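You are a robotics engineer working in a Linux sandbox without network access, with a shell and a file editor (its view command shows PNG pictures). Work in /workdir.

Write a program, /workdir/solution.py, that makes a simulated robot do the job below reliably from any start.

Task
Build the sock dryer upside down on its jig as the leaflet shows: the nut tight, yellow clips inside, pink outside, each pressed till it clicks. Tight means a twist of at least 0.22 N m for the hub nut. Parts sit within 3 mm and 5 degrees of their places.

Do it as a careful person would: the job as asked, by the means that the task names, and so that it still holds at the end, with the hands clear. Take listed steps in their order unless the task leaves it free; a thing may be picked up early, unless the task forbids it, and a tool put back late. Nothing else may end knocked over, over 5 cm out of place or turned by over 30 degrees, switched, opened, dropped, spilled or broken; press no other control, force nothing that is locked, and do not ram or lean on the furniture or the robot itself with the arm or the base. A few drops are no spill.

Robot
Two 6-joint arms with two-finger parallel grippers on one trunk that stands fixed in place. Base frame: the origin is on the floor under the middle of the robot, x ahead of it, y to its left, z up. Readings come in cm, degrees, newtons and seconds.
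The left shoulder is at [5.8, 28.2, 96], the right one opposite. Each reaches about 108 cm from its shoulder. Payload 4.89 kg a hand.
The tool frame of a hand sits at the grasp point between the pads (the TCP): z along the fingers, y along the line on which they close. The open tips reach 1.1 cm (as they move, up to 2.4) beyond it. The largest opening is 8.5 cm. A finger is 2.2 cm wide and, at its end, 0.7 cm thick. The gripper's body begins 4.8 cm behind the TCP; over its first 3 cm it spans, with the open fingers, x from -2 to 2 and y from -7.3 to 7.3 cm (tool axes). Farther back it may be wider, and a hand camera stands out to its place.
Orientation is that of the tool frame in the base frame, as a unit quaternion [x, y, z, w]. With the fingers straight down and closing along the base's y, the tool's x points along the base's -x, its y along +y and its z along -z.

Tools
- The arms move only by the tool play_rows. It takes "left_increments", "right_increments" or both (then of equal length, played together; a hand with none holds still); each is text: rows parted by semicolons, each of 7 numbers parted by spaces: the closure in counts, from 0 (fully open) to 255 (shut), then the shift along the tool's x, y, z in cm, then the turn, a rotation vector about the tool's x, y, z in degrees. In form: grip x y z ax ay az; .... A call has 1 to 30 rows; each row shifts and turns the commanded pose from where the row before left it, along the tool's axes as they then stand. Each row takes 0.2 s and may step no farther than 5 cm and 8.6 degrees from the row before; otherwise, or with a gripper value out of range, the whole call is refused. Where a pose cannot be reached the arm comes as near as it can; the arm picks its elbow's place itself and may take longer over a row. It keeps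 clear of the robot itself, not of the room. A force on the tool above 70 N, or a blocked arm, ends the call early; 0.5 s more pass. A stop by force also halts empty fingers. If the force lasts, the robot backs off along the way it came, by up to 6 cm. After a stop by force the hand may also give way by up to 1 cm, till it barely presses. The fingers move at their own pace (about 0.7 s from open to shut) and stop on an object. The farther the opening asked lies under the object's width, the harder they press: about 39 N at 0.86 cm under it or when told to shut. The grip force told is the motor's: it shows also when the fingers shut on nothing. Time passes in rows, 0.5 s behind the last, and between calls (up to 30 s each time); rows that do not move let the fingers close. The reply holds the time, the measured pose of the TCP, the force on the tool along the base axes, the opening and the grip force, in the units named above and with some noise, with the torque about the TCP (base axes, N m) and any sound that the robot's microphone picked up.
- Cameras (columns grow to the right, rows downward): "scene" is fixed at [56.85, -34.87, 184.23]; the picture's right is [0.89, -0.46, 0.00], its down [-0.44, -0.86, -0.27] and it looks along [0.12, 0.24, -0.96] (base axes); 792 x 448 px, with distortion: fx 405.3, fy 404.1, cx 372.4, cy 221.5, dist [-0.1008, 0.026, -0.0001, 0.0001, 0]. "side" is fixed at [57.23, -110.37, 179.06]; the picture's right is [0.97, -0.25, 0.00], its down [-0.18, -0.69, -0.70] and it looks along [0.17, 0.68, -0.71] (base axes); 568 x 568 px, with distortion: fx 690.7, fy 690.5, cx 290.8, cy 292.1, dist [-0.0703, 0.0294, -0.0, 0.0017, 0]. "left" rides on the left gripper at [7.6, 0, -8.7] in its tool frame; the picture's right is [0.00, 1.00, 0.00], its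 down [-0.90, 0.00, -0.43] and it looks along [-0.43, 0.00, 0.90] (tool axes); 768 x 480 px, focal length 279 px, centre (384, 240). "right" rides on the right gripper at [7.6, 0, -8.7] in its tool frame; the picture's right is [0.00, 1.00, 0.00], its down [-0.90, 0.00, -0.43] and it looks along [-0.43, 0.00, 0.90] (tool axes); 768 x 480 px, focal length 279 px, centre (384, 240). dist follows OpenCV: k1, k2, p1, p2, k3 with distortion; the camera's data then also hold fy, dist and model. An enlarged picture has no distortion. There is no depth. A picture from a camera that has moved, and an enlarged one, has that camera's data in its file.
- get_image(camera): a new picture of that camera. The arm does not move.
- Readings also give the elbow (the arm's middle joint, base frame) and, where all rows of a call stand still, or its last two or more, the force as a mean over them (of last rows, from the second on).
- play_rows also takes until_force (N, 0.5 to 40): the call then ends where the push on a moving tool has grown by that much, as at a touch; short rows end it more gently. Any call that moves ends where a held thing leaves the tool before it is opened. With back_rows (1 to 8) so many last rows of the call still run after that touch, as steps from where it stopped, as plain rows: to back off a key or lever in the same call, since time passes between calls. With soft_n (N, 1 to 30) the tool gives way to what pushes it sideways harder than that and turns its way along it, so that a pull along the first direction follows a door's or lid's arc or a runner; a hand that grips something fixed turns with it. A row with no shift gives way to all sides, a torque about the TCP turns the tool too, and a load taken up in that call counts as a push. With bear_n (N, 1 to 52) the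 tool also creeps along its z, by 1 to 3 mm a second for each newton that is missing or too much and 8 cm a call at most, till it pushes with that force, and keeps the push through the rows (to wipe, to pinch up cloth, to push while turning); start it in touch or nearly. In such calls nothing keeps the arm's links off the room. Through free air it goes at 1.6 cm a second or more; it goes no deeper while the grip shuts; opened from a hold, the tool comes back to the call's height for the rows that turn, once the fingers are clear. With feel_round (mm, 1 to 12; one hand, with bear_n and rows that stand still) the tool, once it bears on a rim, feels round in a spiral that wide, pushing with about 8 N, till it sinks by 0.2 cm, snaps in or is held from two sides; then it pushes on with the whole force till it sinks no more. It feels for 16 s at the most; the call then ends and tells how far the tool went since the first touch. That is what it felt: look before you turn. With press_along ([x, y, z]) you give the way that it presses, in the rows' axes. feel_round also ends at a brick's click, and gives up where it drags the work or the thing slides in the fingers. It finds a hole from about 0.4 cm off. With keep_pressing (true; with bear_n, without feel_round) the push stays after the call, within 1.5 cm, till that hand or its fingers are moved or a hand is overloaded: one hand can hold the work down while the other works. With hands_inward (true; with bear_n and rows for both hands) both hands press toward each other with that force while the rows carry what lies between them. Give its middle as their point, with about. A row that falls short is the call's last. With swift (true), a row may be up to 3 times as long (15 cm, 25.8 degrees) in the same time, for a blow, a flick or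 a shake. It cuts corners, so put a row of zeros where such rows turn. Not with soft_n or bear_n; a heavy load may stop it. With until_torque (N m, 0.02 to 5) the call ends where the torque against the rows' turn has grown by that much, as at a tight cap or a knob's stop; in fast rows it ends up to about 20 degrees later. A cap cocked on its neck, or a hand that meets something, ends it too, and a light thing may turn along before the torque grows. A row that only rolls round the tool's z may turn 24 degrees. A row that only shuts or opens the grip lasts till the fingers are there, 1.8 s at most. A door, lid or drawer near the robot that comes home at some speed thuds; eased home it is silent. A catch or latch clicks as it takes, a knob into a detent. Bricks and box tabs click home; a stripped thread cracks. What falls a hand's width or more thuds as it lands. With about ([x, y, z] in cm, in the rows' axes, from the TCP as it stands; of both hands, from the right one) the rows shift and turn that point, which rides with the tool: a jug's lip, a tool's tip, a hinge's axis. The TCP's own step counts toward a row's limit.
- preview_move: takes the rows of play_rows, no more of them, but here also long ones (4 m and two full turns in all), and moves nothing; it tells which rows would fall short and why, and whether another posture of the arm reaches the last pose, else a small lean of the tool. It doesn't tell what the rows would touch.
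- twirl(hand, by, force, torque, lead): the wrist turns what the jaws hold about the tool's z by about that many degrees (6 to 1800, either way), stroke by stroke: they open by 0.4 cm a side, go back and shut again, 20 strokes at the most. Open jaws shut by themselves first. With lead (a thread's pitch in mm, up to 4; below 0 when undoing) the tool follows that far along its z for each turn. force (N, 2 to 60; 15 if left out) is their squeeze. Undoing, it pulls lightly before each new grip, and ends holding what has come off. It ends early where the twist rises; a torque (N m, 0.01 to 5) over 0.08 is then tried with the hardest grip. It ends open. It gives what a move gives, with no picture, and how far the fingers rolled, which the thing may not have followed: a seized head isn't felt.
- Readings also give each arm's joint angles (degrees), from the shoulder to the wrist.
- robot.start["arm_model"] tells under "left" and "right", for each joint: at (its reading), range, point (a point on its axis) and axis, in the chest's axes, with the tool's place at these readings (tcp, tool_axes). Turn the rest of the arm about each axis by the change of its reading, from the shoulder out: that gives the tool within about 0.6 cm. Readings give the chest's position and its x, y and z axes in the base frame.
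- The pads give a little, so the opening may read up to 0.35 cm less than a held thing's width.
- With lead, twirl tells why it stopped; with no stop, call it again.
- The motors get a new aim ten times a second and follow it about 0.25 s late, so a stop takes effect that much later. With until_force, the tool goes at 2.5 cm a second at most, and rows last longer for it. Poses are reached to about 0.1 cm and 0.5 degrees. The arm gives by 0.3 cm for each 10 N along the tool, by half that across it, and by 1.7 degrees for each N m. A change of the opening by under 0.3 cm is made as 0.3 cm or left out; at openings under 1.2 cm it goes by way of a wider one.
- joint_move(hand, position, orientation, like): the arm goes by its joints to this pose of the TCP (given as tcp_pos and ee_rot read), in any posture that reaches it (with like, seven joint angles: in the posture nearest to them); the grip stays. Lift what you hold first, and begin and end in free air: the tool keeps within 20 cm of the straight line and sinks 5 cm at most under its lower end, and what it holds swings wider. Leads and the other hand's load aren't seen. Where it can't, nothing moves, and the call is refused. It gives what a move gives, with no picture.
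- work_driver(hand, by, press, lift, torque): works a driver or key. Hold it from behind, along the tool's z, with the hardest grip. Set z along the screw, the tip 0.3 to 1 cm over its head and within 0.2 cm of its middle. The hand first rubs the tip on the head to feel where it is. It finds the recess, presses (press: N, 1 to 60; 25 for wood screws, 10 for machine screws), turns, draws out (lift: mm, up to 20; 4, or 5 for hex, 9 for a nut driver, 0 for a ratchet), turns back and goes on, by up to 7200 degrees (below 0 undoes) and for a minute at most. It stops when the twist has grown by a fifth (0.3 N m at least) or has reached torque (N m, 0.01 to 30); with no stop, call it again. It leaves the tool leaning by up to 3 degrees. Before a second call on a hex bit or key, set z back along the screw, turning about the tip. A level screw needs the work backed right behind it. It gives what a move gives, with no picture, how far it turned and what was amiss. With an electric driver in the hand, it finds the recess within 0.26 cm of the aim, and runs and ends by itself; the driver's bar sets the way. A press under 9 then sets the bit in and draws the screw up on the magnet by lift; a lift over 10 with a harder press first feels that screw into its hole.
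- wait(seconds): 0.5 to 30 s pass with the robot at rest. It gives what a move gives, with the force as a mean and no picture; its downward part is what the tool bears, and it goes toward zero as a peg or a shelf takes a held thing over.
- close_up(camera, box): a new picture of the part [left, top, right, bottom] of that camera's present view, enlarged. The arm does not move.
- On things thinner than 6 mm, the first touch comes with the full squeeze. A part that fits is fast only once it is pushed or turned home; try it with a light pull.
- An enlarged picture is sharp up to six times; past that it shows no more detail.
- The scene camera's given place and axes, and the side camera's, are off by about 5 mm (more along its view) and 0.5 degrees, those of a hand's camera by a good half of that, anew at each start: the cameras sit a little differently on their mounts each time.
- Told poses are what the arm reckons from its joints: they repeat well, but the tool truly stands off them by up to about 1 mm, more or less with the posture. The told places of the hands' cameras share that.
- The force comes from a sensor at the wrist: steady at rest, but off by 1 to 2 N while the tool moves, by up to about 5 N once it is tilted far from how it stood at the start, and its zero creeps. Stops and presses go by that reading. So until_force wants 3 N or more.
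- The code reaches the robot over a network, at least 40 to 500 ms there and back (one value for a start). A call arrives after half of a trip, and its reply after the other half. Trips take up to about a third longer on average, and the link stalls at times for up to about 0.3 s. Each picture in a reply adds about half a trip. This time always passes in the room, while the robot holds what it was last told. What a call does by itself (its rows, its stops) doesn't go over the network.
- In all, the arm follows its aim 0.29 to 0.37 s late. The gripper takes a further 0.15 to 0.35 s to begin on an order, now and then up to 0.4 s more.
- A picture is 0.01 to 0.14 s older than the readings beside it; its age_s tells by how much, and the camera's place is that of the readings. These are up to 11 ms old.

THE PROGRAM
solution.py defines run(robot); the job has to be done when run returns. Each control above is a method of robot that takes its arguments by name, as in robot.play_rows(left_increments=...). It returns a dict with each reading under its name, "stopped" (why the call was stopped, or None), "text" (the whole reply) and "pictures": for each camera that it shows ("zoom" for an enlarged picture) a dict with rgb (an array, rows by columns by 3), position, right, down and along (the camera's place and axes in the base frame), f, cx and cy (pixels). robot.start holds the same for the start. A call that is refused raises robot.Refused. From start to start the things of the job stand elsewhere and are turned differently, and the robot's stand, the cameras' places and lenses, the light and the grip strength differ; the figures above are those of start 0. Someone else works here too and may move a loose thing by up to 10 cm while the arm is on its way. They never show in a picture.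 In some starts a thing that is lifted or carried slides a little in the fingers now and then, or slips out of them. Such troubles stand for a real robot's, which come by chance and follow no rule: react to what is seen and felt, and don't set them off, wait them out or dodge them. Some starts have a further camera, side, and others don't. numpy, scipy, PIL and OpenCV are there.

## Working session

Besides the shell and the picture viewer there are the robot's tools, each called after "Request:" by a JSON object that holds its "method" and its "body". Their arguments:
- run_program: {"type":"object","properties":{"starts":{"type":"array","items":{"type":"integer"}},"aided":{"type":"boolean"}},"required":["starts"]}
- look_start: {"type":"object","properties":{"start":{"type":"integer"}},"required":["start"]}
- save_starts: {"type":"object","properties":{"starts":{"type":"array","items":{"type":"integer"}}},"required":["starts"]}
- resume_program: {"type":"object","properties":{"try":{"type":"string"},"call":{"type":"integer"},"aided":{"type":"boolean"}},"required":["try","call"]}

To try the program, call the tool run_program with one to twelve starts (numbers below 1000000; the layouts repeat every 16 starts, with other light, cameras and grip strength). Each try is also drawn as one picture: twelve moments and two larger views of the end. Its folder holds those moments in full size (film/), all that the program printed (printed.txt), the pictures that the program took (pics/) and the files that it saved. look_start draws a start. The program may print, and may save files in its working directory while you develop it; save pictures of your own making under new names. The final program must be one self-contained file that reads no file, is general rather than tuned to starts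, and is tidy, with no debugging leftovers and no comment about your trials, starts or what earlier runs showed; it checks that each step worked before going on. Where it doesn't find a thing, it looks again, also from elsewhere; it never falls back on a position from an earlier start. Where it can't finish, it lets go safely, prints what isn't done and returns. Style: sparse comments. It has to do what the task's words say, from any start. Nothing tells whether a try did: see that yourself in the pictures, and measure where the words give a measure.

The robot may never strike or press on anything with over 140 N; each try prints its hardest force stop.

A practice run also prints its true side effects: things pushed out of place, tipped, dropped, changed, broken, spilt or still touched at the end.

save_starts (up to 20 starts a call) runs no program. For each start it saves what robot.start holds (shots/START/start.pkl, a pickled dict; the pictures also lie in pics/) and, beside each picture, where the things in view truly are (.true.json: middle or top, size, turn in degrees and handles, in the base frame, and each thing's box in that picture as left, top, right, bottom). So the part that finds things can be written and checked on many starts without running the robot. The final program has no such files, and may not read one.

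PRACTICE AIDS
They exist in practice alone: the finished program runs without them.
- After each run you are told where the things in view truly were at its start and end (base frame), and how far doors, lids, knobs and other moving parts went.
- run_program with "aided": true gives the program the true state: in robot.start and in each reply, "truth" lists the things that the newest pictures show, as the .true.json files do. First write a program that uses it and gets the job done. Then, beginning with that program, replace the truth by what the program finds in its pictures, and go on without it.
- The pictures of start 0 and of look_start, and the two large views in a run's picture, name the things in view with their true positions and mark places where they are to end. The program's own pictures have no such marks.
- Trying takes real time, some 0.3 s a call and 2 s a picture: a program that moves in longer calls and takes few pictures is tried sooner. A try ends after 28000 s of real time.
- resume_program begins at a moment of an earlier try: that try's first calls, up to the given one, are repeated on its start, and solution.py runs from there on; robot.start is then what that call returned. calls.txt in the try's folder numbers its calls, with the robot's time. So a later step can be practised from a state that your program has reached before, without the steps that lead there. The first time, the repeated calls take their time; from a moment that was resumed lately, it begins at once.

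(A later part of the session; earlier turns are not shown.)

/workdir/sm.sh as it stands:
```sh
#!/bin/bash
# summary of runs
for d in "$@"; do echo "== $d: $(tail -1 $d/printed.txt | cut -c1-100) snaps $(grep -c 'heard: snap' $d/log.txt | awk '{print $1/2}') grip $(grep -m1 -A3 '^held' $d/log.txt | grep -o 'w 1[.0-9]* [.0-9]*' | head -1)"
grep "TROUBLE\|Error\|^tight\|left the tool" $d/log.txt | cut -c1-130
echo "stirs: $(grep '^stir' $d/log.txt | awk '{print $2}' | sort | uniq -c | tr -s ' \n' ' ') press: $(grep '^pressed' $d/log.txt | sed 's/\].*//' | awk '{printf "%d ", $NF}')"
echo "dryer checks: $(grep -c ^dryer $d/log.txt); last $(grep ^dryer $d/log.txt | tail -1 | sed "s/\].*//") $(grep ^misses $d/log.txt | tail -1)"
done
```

Request:
{"method": "run_program", "body": {"starts": [76,77,78,79,80,81,82,83,84,85,86,87]}}

```text
start 76: the program ran to its end; ended at 1046 s after 518 calls; force stops 0; side effects: none; picture: runs/050_start76/film.png
truly, at the start (base frame, cm): dryer arm middle [68.0, 25.3, 74.7], turned 151.0 degrees; dryer arm middle [68.5, -22.4, 74.7], turned -164.0 degrees; dryer arm middle [97.1, 31.4, 74.7], turned 76.0 degrees; dryer arm middle [96.0, -27.5, 74.7], turned 66.0 degrees; dryer arm middle [67.6, 41.6, 74.7], turned 88.0 degrees; dryer arm middle [97.2, -7.7, 74.7], turned 83.0 degrees; hub nut middle [96.0, 12.1, 75.2], turned -172.0 degrees; yellow sock clip middle [80.0, 38.0, 78.0], turned -90.0 degrees; yellow sock clip middle [80.0, 32.5, 78.0], turned -90.0 degrees; yellow sock clip middle [80.0, 27.0, 78.0], turned -90.0 degrees; yellow sock clip middle [85.6, 38.0, 78.0], turned -90.0 degrees; yellow sock clip middle [85.6, 32.5, 78.0], turned -90.0 degrees; yellow sock clip middle [85.6, 27.0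, 78.0], turned -90.0 degrees; pink sock clip middle [80.0, -25.0, 78.0], turned -90.0 degrees; pink sock clip middle [80.0, -30.5, 78.0], turned -90.0 degrees; pink sock clip middle [80.0, -36.0, 78.0], turned -90.0 degrees
truly, at the end (base frame, cm): dryer arm middle [85.8, 5.4, 76.3], turned 31.0 degrees; dryer arm middle [70.7, 5.3, 76.3], turned 150.0 degrees; dryer arm middle [85.9, -3.6, 76.3], turned -31.0 degrees; dryer arm middle [78.3, -7.8, 76.3], turned -89.0 degrees; dryer arm middle [70.6, -3.4, 76.3], turned -150.0 degrees; dryer arm middle [78.2, 9.7, 76.3], turned 91.0 degrees; hub nut middle [78.3, 1.0, 78.0], turned -60.0 degrees; yellow sock clip middle [70.4, 5.5, 79.4], turned -30.0 degrees; yellow sock clip middle [78.2, 10.1, 79.4], turned -89.0 degrees; yellow sock clip middle [86.1, -3.7, 79.4], turned 150.0 degrees; yellow sock clip middle [70.4, -3.6, 79.4], turned 31.0 degrees; yellow sock clip middle [78.4, -8.2, 79.4], turned 91.0 degrees; yellow sock clip middle [86.1, 5.6, 79.4], turned -150.0 degrees; pink sock clip middle [91.0, -6.6, 79.4], turned 148.0 degrees; pink sock clip middle [78.4, -13.8, 79.4], turned 90.0 degrees; pink sock clip middle [65.6, 8.2, 79.4], turned -30.0 degrees
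The dryer is built.

start 77: the program ran to its end; ended at 1278 s after 635 calls; force stops 0; side effects: none; picture: runs/050_start77/film.png
truly, at the start (base frame, cm): dryer arm middle [68.4, 17.0, 74.7], turned 173.0 degrees; dryer arm middle [73.1, -52.5, 74.7], turned -118.0 degrees; dryer arm middle [90.8, 9.5, 74.7], turned -19.0 degrees; dryer arm middle [58.9, -5.2, 74.7], turned 98.0 degrees; dryer arm middle [69.6, 27.9, 74.7], turned 72.0 degrees; dryer arm middle [97.9, -31.1, 74.7], turned 24.0 degrees; hub nut middle [85.8, 42.1, 75.2], turned 159.0 degrees; yellow sock clip middle [80.0, 33.0, 78.0], turned -90.0 degrees; yellow sock clip middle [80.0, 27.5, 78.0], turned -90.0 degrees; yellow sock clip middle [80.0, 22.0, 78.0], turned -90.0 degrees; yellow sock clip middle [85.6, 33.0, 78.0], turned -90.0 degrees; yellow sock clip middle [85.6, 27.5, 78.0], turned -90.0 degrees; yellow sock clip middle [85.6, 22.0, 78.0], turned -90.0 degrees; pink sock clip middle [80.0, -30.0, 78.0], turned -90.0 degrees; pink sock clip middle [80.0, -35.5, 78.0], turned -90.0 degrees; pink sock clip middle [80.0, -41.0, 78.0], turned -90.0 degrees
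truly, at the end (base frame, cm): dryer arm middle [70.7, 0.4, 76.3], turned 151.0 degrees; dryer arm middle [70.7, -8.3, 76.3], turned -150.0 degrees; dryer arm middle [86.0, -8.4, 76.3], turned -30.0 degrees; dryer arm middle [78.4, -12.8, 76.3], turned -90.0 degrees; dryer arm middle [86.0, 0.4, 76.3], turned 30.0 degrees; dryer arm middle [78.4, 4.8, 76.3], turned 89.0 degrees; hub nut middle [78.4, -4.0, 78.0], turned -179.0 degrees; yellow sock clip middle [70.4, 0.5, 79.4], turned 151.0 degrees; yellow sock clip middle [78.4, 5.1, 79.4], turned -92.0 degrees; yellow sock clip middle [86.2, -8.6, 79.4], turned 150.0 degrees; yellow sock clip middle [70.5, -8.5, 79.4], turned 32.0 degrees; yellow sock clip middle [78.4, -13.1, 79.4], turned 91.0 degrees; yellow sock clip middle [86.2, 0.6, 79.4], turned 27.0 degrees; pink sock clip middle [91.1, -11.4, 79.4], turned 151.0 degrees; pink sock clip middle [78.4, 10.7, 79.4], turned -91.0 degrees; pink sock clip middle [65.5, 3.2, 79.4], turned -29.0 degrees
The dryer is built.

start 78: the program ran to its end; ended at 956 s after 473 calls; force stops 0; side effects: none; picture: runs/050_start78/film.png
truly, at the start (base frame, cm): dryer arm middle [61.3, 12.8, 74.7], turned 75.0 degrees; dryer arm middle [92.6, -37.5, 74.7], turned -65.0 degrees; dryer arm middle [72.7, 19.0, 74.7], turned -76.0 degrees; dryer arm middle [66.8, -36.9, 74.7], turned 1.0 degrees; dryer arm middle [99.0, 36.0, 74.7], turned 42.0 degrees; dryer arm middle [66.6, -58.4, 74.7], turned -72.0 degrees; hub nut middle [95.5, 16.3, 75.2], turned 1.0 degrees; yellow sock clip middle [80.0, 28.0, 78.0], turned -90.0 degrees; yellow sock clip middle [80.0, 22.5, 78.0], turned -90.0 degrees; yellow sock clip middle [80.0, 17.0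, 78.0], turned -90.0 degrees; yellow sock clip middle [85.6, 28.0, 78.0], turned -90.0 degrees; yellow sock clip middle [85.6, 22.5, 78.0], turned -90.0 degrees; yellow sock clip middle [85.6, 17.0, 78.0], turned -90.0 degrees; pink sock clip middle [80.0, -35.0, 78.0], turned -90.0 degrees; pink sock clip middle [80.0, -40.5, 78.0], turned -90.0 degrees; pink sock clip middle [80.0, -46.0, 78.0], turned -90.0 degrees
truly, at the end (base frame, cm): dryer arm middle [78.2, -0.3, 76.3], turned 91.0 degrees; dryer arm middle [85.8, -4.6, 76.3], turned 31.0 degrees; dryer arm middle [70.6, -4.6, 76.3], turned 149.0 degrees; dryer arm middle [70.6, -13.4, 76.3], turned -151.0 degrees; dryer arm middle [85.9, -13.4, 76.3], turned -29.0 degrees; dryer arm middle [78.2, -17.8, 76.3], turned -90.0 degrees; hub nut middle [78.3, -9.0, 78.0], turned -157.0 degrees; yellow sock clip middle [70.3, -13.5, 79.4], turned 29.0 degrees; yellow sock clip middle [78.2, -18.1, 79.4], turned -90.0 degrees; yellow sock clip middle [86.2, -13.5, 79.4], turned 151.0 degrees; yellow sock clip middle [70.4, -4.5, 79.4], turned 148.0 degrees; yellow sock clip middle [78.2, 0.1, 79.4], turned -90.0 degrees; yellow sock clip middle [86.1, -4.5, 79.4], turned -149.0 degrees; pink sock clip middle [90.9, -1.6, 79.4], turned -149.0 degrees; pink sock clip middle [78.2, -23.7, 79.4], turned 90.0 degrees; pink sock clip middle [65.4, -16.2, 79.4], turned 29.0 degrees
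The dryer is built.

start 79: the program ran to its end; ended at 1082 s after 487 calls; force stops 0; side effects: none; picture: runs/050_start79/film.png
truly, at the start (base frame, cm): dryer arm middle [70.2, 8.7, 74.7], turned -131.0 degrees; dryer arm middle [70.4, -30.0, 74.7], turned -71.0 degrees; dryer arm middle [73.7, 35.4, 74.7], turned 13.0 degrees; dryer arm middle [100.7, -27.2, 74.7], turned 89.0 degrees; dryer arm middle [77.0, 24.2, 74.7], turned -85.0 degrees; dryer arm middle [71.6, -47.0, 74.7], turned 21.0 degrees; hub nut middle [84.1, 45.5, 75.2], turned -4.0 degrees; yellow sock clip middle [85.0, 33.0, 78.0], turned -90.0 degrees; yellow sock clip middle [85.0, 27.5, 78.0], turned -90.0 degrees; yellow sock clip middle [85.0, 22.0, 78.0], turned -90.0 degrees; yellow sock clip middle [90.6, 33.0, 78.0], turned -90.0 degrees; yellow sock clip middle [90.6, 27.5, 78.0], turned -90.0 degrees; yellow sock clip middle [90.6, 22.0, 78.0], turned -90.0 degrees; pink sock clip middle [85.0, -30.0, 78.0], turned -90.0 degrees; pink sock clip middle [85.0, -35.5, 78.0], turned -90.0 degrees; pink sock clip middle [85.0, -41.0, 78.0], turned -90.0 degrees
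truly, at the end (base frame, cm): dryer arm middle [75.6, 0.3, 76.3], turned 151.0 degrees; dryer arm middle [83.2, -12.8, 76.3], turned -91.0 degrees; dryer arm middle [90.8, 0.4, 76.3], turned 31.0 degrees; dryer arm middle [75.7, -8.5, 76.3], turned -149.0 degrees; dryer arm middle [90.8, -8.5, 76.3], turned -30.0 degrees; dryer arm middle [83.3, 4.7, 76.3], turned 89.0 degrees; hub nut middle [83.2, -4.0, 78.0], turned -72.0 degrees; yellow sock clip middle [75.4, -8.7, 79.4], turned 30.0 degrees; yellow sock clip middle [83.2, -13.1, 79.4], turned 89.0 degrees; yellow sock clip middle [91.1, 0.5, 79.4], turned -150.0 degrees; yellow sock clip middle [75.3, 0.5, 79.4], turned 150.0 degrees; yellow sock clip middle [83.3, 5.0, 79.4], turned -90.0 degrees; yellow sock clip middle [91.1, -8.7, 79.4], turned 150.0 degrees; pink sock clip middle [95.9, 3.4, 79.4], turned -149.0 degrees; pink sock clip middle [83.1, -18.7, 79.4], turned 90.0 degrees; pink sock clip middle [70.4, 3.2, 79.4], turned -30.0 degrees
The dryer is built.

start 80: the program ran to its end; ended at 1042 s after 490 calls; force stops 0; side effects: none; picture: runs/050_start80/film.png
truly, at the start (base frame, cm): dryer arm middle [75.4, 22.4, 74.7], turned -89.0 degrees; dryer arm middle [66.2, -28.5, 74.7], turned -68.0 degrees; dryer arm middle [67.7, 7.2, 74.7], turned 31.0 degrees; dryer arm middle [68.7, -53.1, 74.7], turned -155.0 degrees; dryer arm middle [70.3, 21.4, 74.7], turned 101.0 degrees; dryer arm middle [74.7, -36.7, 74.7], turned -98.0 degrees; hub nut middle [108.1, 24.8, 75.2], turned 168.0 degrees; yellow sock clip middle [80.0, 28.0, 78.0], turned -90.0 degrees; yellow sock clip middle [80.0, 22.5, 78.0], turned -90.0 degrees; yellow sock clip middle [80.0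, 17.0, 78.0], turned -90.0 degrees; yellow sock clip middle [85.6, 28.0, 78.0], turned -90.0 degrees; yellow sock clip middle [85.6, 22.5, 78.0], turned -90.0 degrees; yellow sock clip middle [85.6, 17.0, 78.0], turned -90.0 degrees; pink sock clip middle [80.0, -35.0, 78.0], turned -90.0 degrees; pink sock clip middle [80.0, -40.5, 78.0], turned -90.0 degrees; pink sock clip middle [80.0, -46.0, 78.0], turned -90.0 degrees
truly, at the end (base frame, cm): dryer arm middle [86.0, -4.7, 76.3], turned 30.0 degrees; dryer arm middle [78.3, -17.8, 76.3], turned -91.0 degrees; dryer arm middle [78.5, -0.2, 76.3], turned 90.0 degrees; dryer arm middle [70.7, -13.4, 76.3], turned -150.0 degrees; dryer arm middle [70.7, -4.6, 76.3], turned 150.0 degrees; dryer arm middle [85.9, -13.4, 76.3], turned -30.0 degrees; hub nut middle [78.4, -9.0, 78.0], turned 96.0 degrees; yellow sock clip middle [70.4, -4.5, 79.4], turned 151.0 degrees; yellow sock clip middle [78.5, 0.1, 79.4], turned -90.0 degrees; yellow sock clip middle [86.2, -13.6, 79.4], turned 150.0 degrees; yellow sock clip middle [70.5, -13.6, 79.4], turned 32.0 degrees; yellow sock clip middle [78.3, -18.1, 79.4], turned 89.0 degrees; yellow sock clip middle [86.2, -4.5, 79.4], turned -150.0 degrees; pink sock clip middle [91.1, -16.3, 79.4], turned 150.0 degrees; pink sock clip middle [78.5, 5.7, 79.4], turned -90.0 degrees; pink sock clip middle [65.6, -1.7, 79.4], turned -30.0 degrees
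The dryer is built.

start 81: the program ran to its end; ended at 659 s after 292 calls; force stops 0; side effects: none; picture: runs/050_start81/film.png
truly, at the start (base frame, cm): dryer arm middle [70.6, 19.6, 74.7], turned 38.0 degrees; dryer arm middle [73.7, -22.8, 74.7], turned -44.0 degrees; dryer arm middle [101.2, 44.1, 74.7], turned 94.0 degrees; dryer arm middle [100.8, -11.3, 74.7], turned -111.0 degrees; dryer arm middle [101.9, 33.9, 74.7], turned -180.0 degrees; dryer arm middle [89.0, -43.5, 74.7], turned 171.0 degrees; hub nut middle [99.0, 22.1, 75.2], turned 127.0 degrees; yellow sock clip middle [85.0, 38.0, 78.0], turned -90.0 degrees; yellow sock clip middle [85.0, 32.5, 78.0], turned -90.0 degrees; yellow sock clip middle [85.0, 27.0, 78.0], turned -90.0 degrees; yellow sock clip middle [90.6, 38.0, 78.0], turned -90.0 degrees; yellow sock clip middle [90.6, 32.5, 78.0], turned -90.0 degrees; yellow sock clip middle [90.6, 27.0, 78.0], turned -90.0 degrees; pink sock clip middle [85.0, -25.0, 78.0], turned -90.0 degrees; pink sock clip middle [85.0, -30.5, 78.0], turned -90.0 degrees; pink sock clip middle [85.0, -36.0, 78.0], turned -90.0 degrees
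truly, at the end (base frame, cm): dryer arm middle [83.3, 9.8, 76.3], turned 90.0 degrees; dryer arm middle [75.7, 5.5, 76.3], turned 150.0 degrees; dryer arm middle [109.9, 44.2, 74.7], turned 91.0 degrees; dryer arm middle [75.7, -3.3, 76.3], turned -150.0 degrees; dryer arm middle [90.9, 5.4, 76.3], turned 30.0 degrees; dryer arm middle [83.2, -7.7, 76.3], turned -90.0 degrees; hub nut middle [99.0, 22.1, 75.2], turned 127.0 degrees; yellow sock clip middle [85.0, 38.0, 78.0], turned -90.0 degrees; yellow sock clip middle [85.0, 32.5, 78.0], turned -90.0 degrees; yellow sock clip middle [85.0, 27.0, 78.0], turned -90.0 degrees; yellow sock clip middle [90.6, 38.0, 78.0], turned -90.0 degrees; yellow sock clip middle [90.6, 32.5, 78.0], turned -90.0 degrees; yellow sock clip middle [90.6, 27.0, 78.0], turned -90.0 degrees; pink sock clip middle [85.0, -25.0, 78.0], turned -90.0 degrees; pink sock clip middle [85.0, -30.5, 78.0], turned -90.0 degrees; pink sock clip middle [85.0, -36.0, 78.0], turned -90.0 degrees
Trouble: the arm slipped out.
Trouble: the arm isn't where it was.
Trouble: no smooth way for the hand.
Trouble: no grip for the arm.
Trouble: no grip for the arm.
Trouble: no grip for the arm.
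Trouble: no grip for the arm.
Trouble: no grip for the arm.
Trouble: no grip for the arm.
Trouble: no grip for the arm.
Trouble: no grip for the arm.
Trouble: no grip for the arm.
Trouble: no grip for the arm.
Trouble: no grip for the arm.
Trouble: no grip for the arm.
Trouble: no grip for the arm.
Trouble: no grip for the arm.
Trouble: no grip for the arm.
Trouble: no grip for the arm.
Trouble: no grip for the arm.
Trouble: no grip for the arm.
Trouble: no grip for the arm.
Trouble: no grip for the arm.
Not done: the arms; the hub nut; tightening the nut; lining up the arms; the yellow clips; the pink clips; the last check.

start 82: the program ran to its end; ended at 1082 s after 508 calls; force stops 0; side effects: none; picture: runs/050_start82/film.png
truly, at the start (base frame, cm): dryer arm middle [65.5, 10.4, 74.7], turned -27.0 degrees; dryer arm middle [63.8, -36.7, 74.7], turned -61.0 degrees; dryer arm middle [65.2, 3.1, 74.7], turned -3.0 degrees; dryer arm middle [67.0, -57.1, 74.7], turned -65.0 degrees; dryer arm middle [76.0, 30.4, 74.7], turned -90.0 degrees; dryer arm middle [84.3, -58.8, 74.7], turned -177.0 degrees; hub nut middle [96.3, -30.9, 75.2], turned -97.0 degrees; yellow sock clip middle [80.0, 23.0, 78.0], turned -90.0 degrees; yellow sock clip middle [80.0, 17.5, 78.0], turned -90.0 degrees; yellow sock clip middle [80.0, 12.0, 78.0], turned -90.0 degrees; yellow sock clip middle [85.6, 23.0, 78.0], turned -90.0 degrees; yellow sock clip middle [85.6, 17.5, 78.0], turned -90.0 degrees; yellow sock clip middle [85.6, 12.0, 78.0], turned -90.0 degrees; pink sock clip middle [80.0, -40.0, 78.0], turned -90.0 degrees; pink sock clip middle [80.0, -45.5, 78.0], turned -90.0 degrees; pink sock clip middle [80.0, -51.0, 78.0], turned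 -90.0 degrees
truly, at the end (base frame, cm): dryer arm middle [70.7, -18.4, 76.3], turned -150.0 degrees; dryer arm middle [78.2, -22.7, 76.3], turned -90.0 degrees; dryer arm middle [78.2, -5.2, 76.3], turned 91.0 degrees; dryer arm middle [70.6, -9.7, 76.3], turned 151.0 degrees; dryer arm middle [85.8, -9.6, 76.3], turned 31.0 degrees; dryer arm middle [85.9, -18.3, 76.3], turned -30.0 degrees; hub nut middle [78.3, -14.0, 78.0], turned -148.0 degrees; yellow sock clip middle [70.3, -9.5, 79.4], turned 151.0 degrees; yellow sock clip middle [86.2, -18.5, 79.4], turned 150.0 degrees; yellow sock clip middle [86.1, -9.4, 79.4], turned -150.0 degrees; yellow sock clip middle [70.4, -18.6, 79.4], turned 30.0 degrees; yellow sock clip middle [78.2, -4.9, 79.4], turned -90.0 degrees; yellow sock clip middle [78.2, -23.1, 79.4], turned 90.0 degrees; pink sock clip middle [91.0, -21.2, 79.4], turned 150.0 degrees; pink sock clip middle [78.1, 0.7, 79.4], turned -89.0 degrees; pink sock clip middle [65.4, -6.8, 79.4], turned -29.0 degrees
The dryer is built.

start 83: the program ran to its end; ended at 1032 s after 518 calls; force stops 0; side effects: none; picture: runs/050_start83/film.png
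truly, at the start (base frame, cm): dryer arm middle [72.7, 20.7, 74.7], turned -128.0 degrees; dryer arm middle [105.7, -39.1, 74.7], turned -27.0 degrees; dryer arm middle [64.1, 0.4, 74.7], turned -92.0 degrees; dryer arm middle [73.7, -44.2, 74.7], turned 160.0 degrees; dryer arm middle [102.4, 28.5, 74.7], turned 80.0 degrees; dryer arm middle [72.6, -28.1, 74.7], turned 107.0 degrees; hub nut middle [101.1, 13.7, 75.2], turned 108.0 degrees; yellow sock clip middle [85.0, 33.0, 78.0], turned -90.0 degrees; yellow sock clip middle [85.0, 27.5, 78.0], turned -90.0 degrees; yellow sock clip middle [85.0, 22.0, 78.0], turned -90.0 degrees; yellow sock clip middle [90.6, 33.0, 78.0], turned -90.0 degrees; yellow sock clip middle [90.6, 27.5, 78.0], turned -90.0 degrees; yellow sock clip middle [90.6, 22.0, 78.0], turned -90.0 degrees; pink sock clip middle [85.0, -30.0, 78.0], turned -90.0 degrees; pink sock clip middle [85.0, -35.5, 78.0], turned -90.0 degrees; pink sock clip middle [85.0, -41.0, 78.0], turned -90.0 degrees
truly, at the end (base frame, cm): dryer arm middle [90.9, 0.4, 76.3], turned 30.0 degrees; dryer arm middle [83.4, 4.9, 76.3], turned 89.0 degrees; dryer arm middle [75.6, -8.3, 76.3], turned -150.0 degrees; dryer arm middle [83.2, -12.7, 76.3], turned -90.0 degrees; dryer arm middle [90.8, -8.4, 76.3], turned -31.0 degrees; dryer arm middle [75.7, 0.5, 76.3], turned 150.0 degrees; hub nut middle [83.3, -4.0, 78.0], turned -102.0 degrees; yellow sock clip middle [75.3, -8.4, 79.4], turned 29.0 degrees; yellow sock clip middle [83.4, 5.2, 79.4], turned -91.0 degrees; yellow sock clip middle [91.1, -8.5, 79.4], turned 149.0 degrees; yellow sock clip middle [75.4, 0.7, 79.4], turned 150.0 degrees; yellow sock clip middle [83.1, -13.0, 79.4], turned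 90.0 degrees; yellow sock clip middle [91.2, 0.5, 79.4], turned 30.0 degrees; pink sock clip middle [95.9, -11.4, 79.4], turned 150.0 degrees; pink sock clip middle [83.5, 10.8, 79.4], turned 90.0 degrees; pink sock clip middle [70.5, 3.5, 79.4], turned -31.0 degrees
The dryer is built.

start 84: the program ran to its end; ended at 1103 s after 549 calls; force stops 0; side effects: none; picture: runs/050_start84/film.png
truly, at the start (base frame, cm): dryer arm middle [70.2, 23.4, 74.7], turned 69.0 degrees; dryer arm middle [64.2, -24.6, 74.7], turned -71.0 degrees; dryer arm middle [93.5, 43.3, 74.7], turned -8.0 degrees; dryer arm middle [83.5, -17.9, 74.7], turned -159.0 degrees; dryer arm middle [73.3, 39.7, 74.7], turned 74.0 degrees; dryer arm middle [68.5, -42.5, 74.7], turned 95.0 degrees; hub nut middle [106.8, 34.5, 75.2], turned -164.0 degrees; yellow sock clip middle [80.0, 38.0, 78.0], turned -90.0 degrees; yellow sock clip middle [80.0, 32.5, 78.0], turned -90.0 degrees; yellow sock clip middle [80.0, 27.0, 78.0], turned -90.0 degrees; yellow sock clip middle [85.6, 38.0, 78.0], turned -90.0 degrees; yellow sock clip middle [85.6, 32.5, 78.0], turned -90.0 degrees; yellow sock clip middle [85.6, 27.0, 78.0], turned -90.0 degrees; pink sock clip middle [80.0, -25.0, 78.0], turned -90.0 degrees; pink sock clip middle [80.0, -30.5, 78.0], turned -90.0 degrees; pink sock clip middle [80.0, -36.0, 78.0], turned -90.0 degrees
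truly, at the end (base frame, cm): dryer arm middle [78.4, 9.8, 76.3], turned 90.0 degrees; dryer arm middle [70.8, 5.4, 76.3], turned 150.0 degrees; dryer arm middle [86.0, 5.3, 76.3], turned 29.0 degrees; dryer arm middle [86.0, -3.4, 76.3], turned -30.0 degrees; dryer arm middle [70.7, -3.4, 76.3], turned -150.0 degrees; dryer arm middle [78.3, -7.7, 76.3], turned -90.0 degrees; hub nut middle [78.4, 1.0, 78.0], turned 127.0 degrees; yellow sock clip middle [70.5, 5.6, 79.4], turned -31.0 degrees; yellow sock clip middle [78.4, 10.1, 79.4], turned -90.0 degrees; yellow sock clip middle [86.2, -3.6, 79.4], turned 150.0 degrees; yellow sock clip middle [70.5, -3.6, 79.4], turned 31.0 degrees; yellow sock clip middle [78.3, -8.1, 79.4], turned 91.0 degrees; yellow sock clip middle [86.3, 5.4, 79.4], turned -150.0 degrees; pink sock clip middle [91.1, -6.4, 79.4], turned 150.0 degrees; pink sock clip middle [78.3, -13.7, 79.4], turned 89.0 degrees; pink sock clip middle [65.6, -6.4, 79.4], turned -149.0 degrees
The dryer is built.

start 85: the program ran to its end; ended at 1155 s after 584 calls; force stops 0; side effects: none; picture: runs/050_start85/film.png
truly, at the start (base frame, cm): dryer arm middle [71.7, 7.8, 74.7], turned 54.0 degrees; dryer arm middle [111.1, -32.5, 74.7], turned -1.0 degrees; dryer arm middle [77.2, 23.6, 74.7], turned -59.0 degrees; dryer arm middle [68.6, -27.3, 74.7], turned -95.0 degrees; dryer arm middle [74.8, 38.3, 74.7], turned -49.0 degrees; dryer arm middle [74.9, -53.0, 74.7], turned 175.0 degrees; hub nut middle [96.7, 10.2, 75.2], turned -98.0 degrees; yellow sock clip middle [85.0, 28.0, 78.0], turned -90.0 degrees; yellow sock clip middle [85.0, 22.5, 78.0], turned -90.0 degrees; yellow sock clip middle [85.0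, 17.0, 78.0], turned -90.0 degrees; yellow sock clip middle [90.6, 28.0, 78.0], turned -90.0 degrees; yellow sock clip middle [90.6, 22.5, 78.0], turned -90.0 degrees; yellow sock clip middle [90.6, 17.0, 78.0], turned -90.0 degrees; pink sock clip middle [85.0, -35.0, 78.0], turned -90.0 degrees; pink sock clip middle [85.0, -40.5, 78.0], turned -90.0 degrees; pink sock clip middle [85.0, -46.0, 78.0], turned -90.0 degrees
truly, at the end (base frame, cm): dryer arm middle [75.6, -4.7, 76.3], turned 151.0 degrees; dryer arm middle [83.3, -0.2, 76.3], turned 90.0 degrees; dryer arm middle [90.8, -13.4, 76.3], turned -30.0 degrees; dryer arm middle [75.6, -13.4, 76.3], turned -150.0 degrees; dryer arm middle [90.9, -4.6, 76.3], turned 30.0 degrees; dryer arm middle [83.4, -17.8, 76.3], turned -90.0 degrees; hub nut middle [83.3, -9.0, 78.0], turned -47.0 degrees; yellow sock clip middle [75.3, -4.6, 79.4], turned 151.0 degrees; yellow sock clip middle [83.3, 0.1, 79.4], turned -88.0 degrees; yellow sock clip middle [91.1, -4.4, 79.4], turned -149.0 degrees; yellow sock clip middle [75.4, -13.5, 79.4], turned 30.0 degrees; yellow sock clip middle [83.4, -18.1, 79.4], turned 89.0 degrees; yellow sock clip middle [91.1, -13.6, 79.4], turned -30.0 degrees; pink sock clip middle [95.9, -16.4, 79.4], turned 150.0 degrees; pink sock clip middle [83.3, 5.7, 79.4], turned -91.0 degrees; pink sock clip middle [70.4, -1.9, 79.4], turned -30.0 degrees
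The dryer is built.

start 86: the program ran to its end; ended at 991 s after 508 calls; force stops 0; side effects: none; picture: runs/050_start86/film.png
truly, at the start (base frame, cm): dryer arm middle [101.5, 32.4, 74.7], turned 69.0 degrees; dryer arm middle [64.3, -32.5, 74.7], turned -109.0 degrees; dryer arm middle [64.7, 33.1, 74.7], turned 66.0 degrees; dryer arm middle [73.3, -25.7, 74.7], turned 80.0 degrees; dryer arm middle [72.2, 31.3, 74.7], turned 80.0 degrees; dryer arm middle [60.2, -1.6, 74.7], turned 95.0 degrees; hub nut middle [95.0, 17.7, 75.2], turned -129.0 degrees; yellow sock clip middle [80.0, 38.0, 78.0], turned -90.0 degrees; yellow sock clip middle [80.0, 32.5, 78.0], turned -90.0 degrees; yellow sock clip middle [80.0, 27.0, 78.0], turned -90.0 degrees; yellow sock clip middle [85.6, 38.0, 78.0], turned -90.0 degrees; yellow sock clip middle [85.6, 32.5, 78.0], turned -90.0 degrees; yellow sock clip middle [85.6, 27.0, 78.0], turned -90.0 degrees; pink sock clip middle [80.0, -25.0, 78.0], turned -90.0 degrees; pink sock clip middle [80.0, -30.5, 78.0], turned -90.0 degrees; pink sock clip middle [80.0, -36.0, 78.0], turned -90.0 degrees
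truly, at the end (base frame, cm): dryer arm middle [85.8, -3.3, 76.3], turned -29.0 degrees; dryer arm middle [78.2, -7.8, 76.3], turned -90.0 degrees; dryer arm middle [78.3, 9.8, 76.3], turned 90.0 degrees; dryer arm middle [70.6, -3.4, 76.3], turned -149.0 degrees; dryer arm middle [85.9, 5.4, 76.3], turned 30.0 degrees; dryer arm middle [70.6, 5.4, 76.3], turned 150.0 degrees; hub nut middle [78.2, 1.0, 78.0], turned 142.0 degrees; yellow sock clip middle [70.3, -3.6, 79.4], turned 31.0 degrees; yellow sock clip middle [78.3, 10.1, 79.4], turned -90.0 degrees; yellow sock clip middle [86.2, 5.6, 79.4], turned -150.0 degrees; yellow sock clip middle [70.3, 5.5, 79.4], turned 150.0 degrees; yellow sock clip middle [78.2, -8.1, 79.4], turned 89.0 degrees; yellow sock clip middle [86.1, -3.4, 79.4], turned 150.0 degrees; pink sock clip middle [91.0, 8.3, 79.4], turned -150.0 degrees; pink sock clip middle [78.3, 15.7, 79.4], turned -90.0 degrees; pink sock clip middle [65.5, -6.4, 79.4], turned -150.0 degrees
Trouble: the arm isn't where it was.
The dryer is built.

start 87: the program ran to its end; ended at 1089 s after 497 calls; force stops 0; side effects: none; picture: runs/050_start87/film.png
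truly, at the start (base frame, cm): dryer arm middle [66.4, 31.0, 74.7], turned 76.0 degrees; dryer arm middle [73.5, -27.3, 74.7], turned 80.0 degrees; dryer arm middle [59.9, 33.2, 74.7], turned -90.0 degrees; dryer arm middle [92.1, -24.2, 74.7], turned -100.0 degrees; dryer arm middle [66.2, 17.1, 74.7], turned -150.0 degrees; dryer arm middle [65.7, -28.0, 74.7], turned -69.0 degrees; hub nut middle [82.0, 47.2, 75.2], turned -93.0 degrees; yellow sock clip middle [80.0, 38.0, 78.0], turned -90.0 degrees; yellow sock clip middle [80.0, 32.5, 78.0], turned -90.0 degrees; yellow sock clip middle [80.0, 27.0, 78.0], turned -90.0 degrees; yellow sock clip middle [85.6, 38.0, 78.0], turned -90.0 degrees; yellow sock clip middle [85.6, 32.5, 78.0], turned -90.0 degrees; yellow sock clip middle [85.6, 27.0, 78.0], turned -90.0 degrees; pink sock clip middle [80.0, -25.0, 78.0], turned -90.0 degrees; pink sock clip middle [80.0, -30.5, 78.0], turned -90.0 degrees; pink sock clip middle [80.0, -36.0, 78.0], turned -90.0 degrees
truly, at the end (base frame, cm): dryer arm middle [85.9, 5.4, 76.3], turned 30.0 degrees; dryer arm middle [78.2, -7.8, 76.3], turned -91.0 degrees; dryer arm middle [78.2, 9.7, 76.3], turned 91.0 degrees; dryer arm middle [86.0, -3.4, 76.3], turned -29.0 degrees; dryer arm middle [70.7, -3.5, 76.3], turned -150.0 degrees; dryer arm middle [70.7, 5.3, 76.3], turned 150.0 degrees; hub nut middle [78.3, 0.9, 78.0], turned 85.0 degrees; yellow sock clip middle [70.4, 5.4, 79.4], turned 149.0 degrees; yellow sock clip middle [78.2, 10.1, 79.4], turned -89.0 degrees; yellow sock clip middle [86.2, -3.5, 79.4], turned 151.0 degrees; yellow sock clip middle [70.4, -3.7, 79.4], turned 31.0 degrees; yellow sock clip middle [78.2, -8.2, 79.4], turned 90.0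 degrees; yellow sock clip middle [86.2, 5.5, 79.4], turned -149.0 degrees; pink sock clip middle [91.1, -6.3, 79.4], turned -30.0 degrees; pink sock clip middle [78.1, 15.7, 79.4], turned -88.0 degrees; pink sock clip middle [65.6, 8.2, 79.4], turned -30.0 degrees
Trouble: the pink clip slipped out.
The dryer is built.
```

```bash
cd /workdir; ls; wc -l src/*.py; ./sm.sh runs/050_start* 2>&1 | tail -40
```

```text
__pycache__
bl1.py
cal0.py
col1.py
col2.py
col3.py
dev.py
ed.py
ends.py
fin.py
final.py
final_049.py
fitclip.py
fs.py
hk.py
ins.py
kin0.py
last.sh
lf.py
lib0.py
mc1.py
mc2.py
mc3.py
mc4.py
mc5.py
mc6.py
mk.sh
mont.py
pics
pl.py
rk.sh
rl.sh
rp.py
runs
sets
sh1.py
shots
show.py
sm.sh
solution.py
src
src_bak1
src_bak2
src_bak3
src_bak4
src_bak5
src_bak6
src_bak7
src_bak8
src_bak9
start0
sv.py
t0.py
t1.py
t2.py
t3.py
t4.py
t5.py
t6.py
t7.py
t8.py
t9.py
ta.py
td.py
th.py
th2.py
tn.py
tri.py
ty.py
v
   306 src/a_core.py
   115 src/b_parts.py
   262 src/b_search.py
   198 src/c_hand.py
   255 src/d_room.py
    62 src/dev_rec.py
   117 src/e_world.py
   320 src/f_look.py
   504 src/g_job.py
  2139 total
TROUBLE no grip for the arm
TROUBLE no grip for the arm
TROUBLE no grip for the arm
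TROUBLE no grip for the arm
TROUBLE no grip for the arm
TROUBLE no grip for the arm
TROUBLE no grip for the arm
TROUBLE no grip for the arm
TROUBLE no grip for the arm
TROUBLE no grip for the arm
TROUBLE no grip for the arm
stirs:  1 0.07  press: 
dryer checks: 0; last  
== runs/050_start82: The dryer is built. snaps 12 grip w 1.41 46.4
tight 0.53
stirs:  14 0.07 4 0.13  press: 20 20 24 18 22 23 27 24 27 29 19 27 
dryer checks: 9; last dryer [-0.024  0.012  0.071  0.406  0.792  0.731  0.356 -0.696  0.564 misses [ 0.129  0.215  0.179  0.073 -0.157  0.14 ]
== runs/050_start83: The dryer is built. snaps 12 grip w 1.41 41.0
tight 0.49
stirs:  9 0.07 3 0.13 1 0.2 1 0.3  press: 17 24 17 20 22 27 20 17 27 28 23 28 
dryer checks: 9; last dryer [-0.017  0.076 -0.823 -0.151 -0.113  0.677  0.495  0.222  0.239 misses [-0.171 -0.221 -0.123 -0.179 -0.181 -0.103]
== runs/050_start84: The dryer is built. snaps 12 grip w 1.4 39.1
tight 0.44
stirs:  12 0.07 3 0.13  press: 24 22 27 27 27 18 22 22 18 24 13 22 
dryer checks: 12; last dryer [ 0.092  0.05  -0.499 -0.424  0.365  0.484  0.674  0.542  0.233 misses [-0.224 -0.141 -0.113  0.021  0.081  0.011]
== runs/050_start85: The dryer is built. snaps 12 grip w 1.4 44.7
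tight 0.41
stirs:  11 0.07 5 0.13 1 0.2  press: 24 16 17 27 21 22 16 29 25 17 29 30 
dryer checks: 15; last dryer [ 0.033 -0.018  0.309 -0.209 -0.577  0.747 -0.541  0.057 -1.05  misses [ 0.002 -0.079  0.242 -0.006  0.125 -0.148]
== runs/050_start86: The dryer is built. snaps 12 grip w 1.4 49.1
TROUBLE the arm isn't where it was
tight 0.68
stirs:  6 0.07  press: 25 18 25 23 26 27 22 15 28 18 25 27 
dryer checks: 8; last dryer [-0.087  0.005  0.102 -0.452 -0.577  0.257  0.317 -0.088  0.702 misses [-0.024 -0.013  0.122  0.048 -0.08   0.14 ]
== runs/050_start87: The dryer is built. snaps 12 grip w 1.39 41.7
tight 0.45
   #369 play_ r t 844.2 [82.96, -20.26, 83.81] F [-0.4, 0.6, -0.5] M [-0.07, -0.07, -0.01] w 0.0 33.5  ['stopped in row 6 (right h
TROUBLE the pink clip slipped out
stirs:  11 0.07 2 0.13  press: 24 29 22 27 18 27 16 27 26 17 18 28 
dryer checks: 7; last dryer [-0.001 -0.022  0.205 -0.247  0.756  0.138  0.012 -0.753  0.618 misses [-0.019  0.219  0.103  0.074 -0.113  0.168]
```

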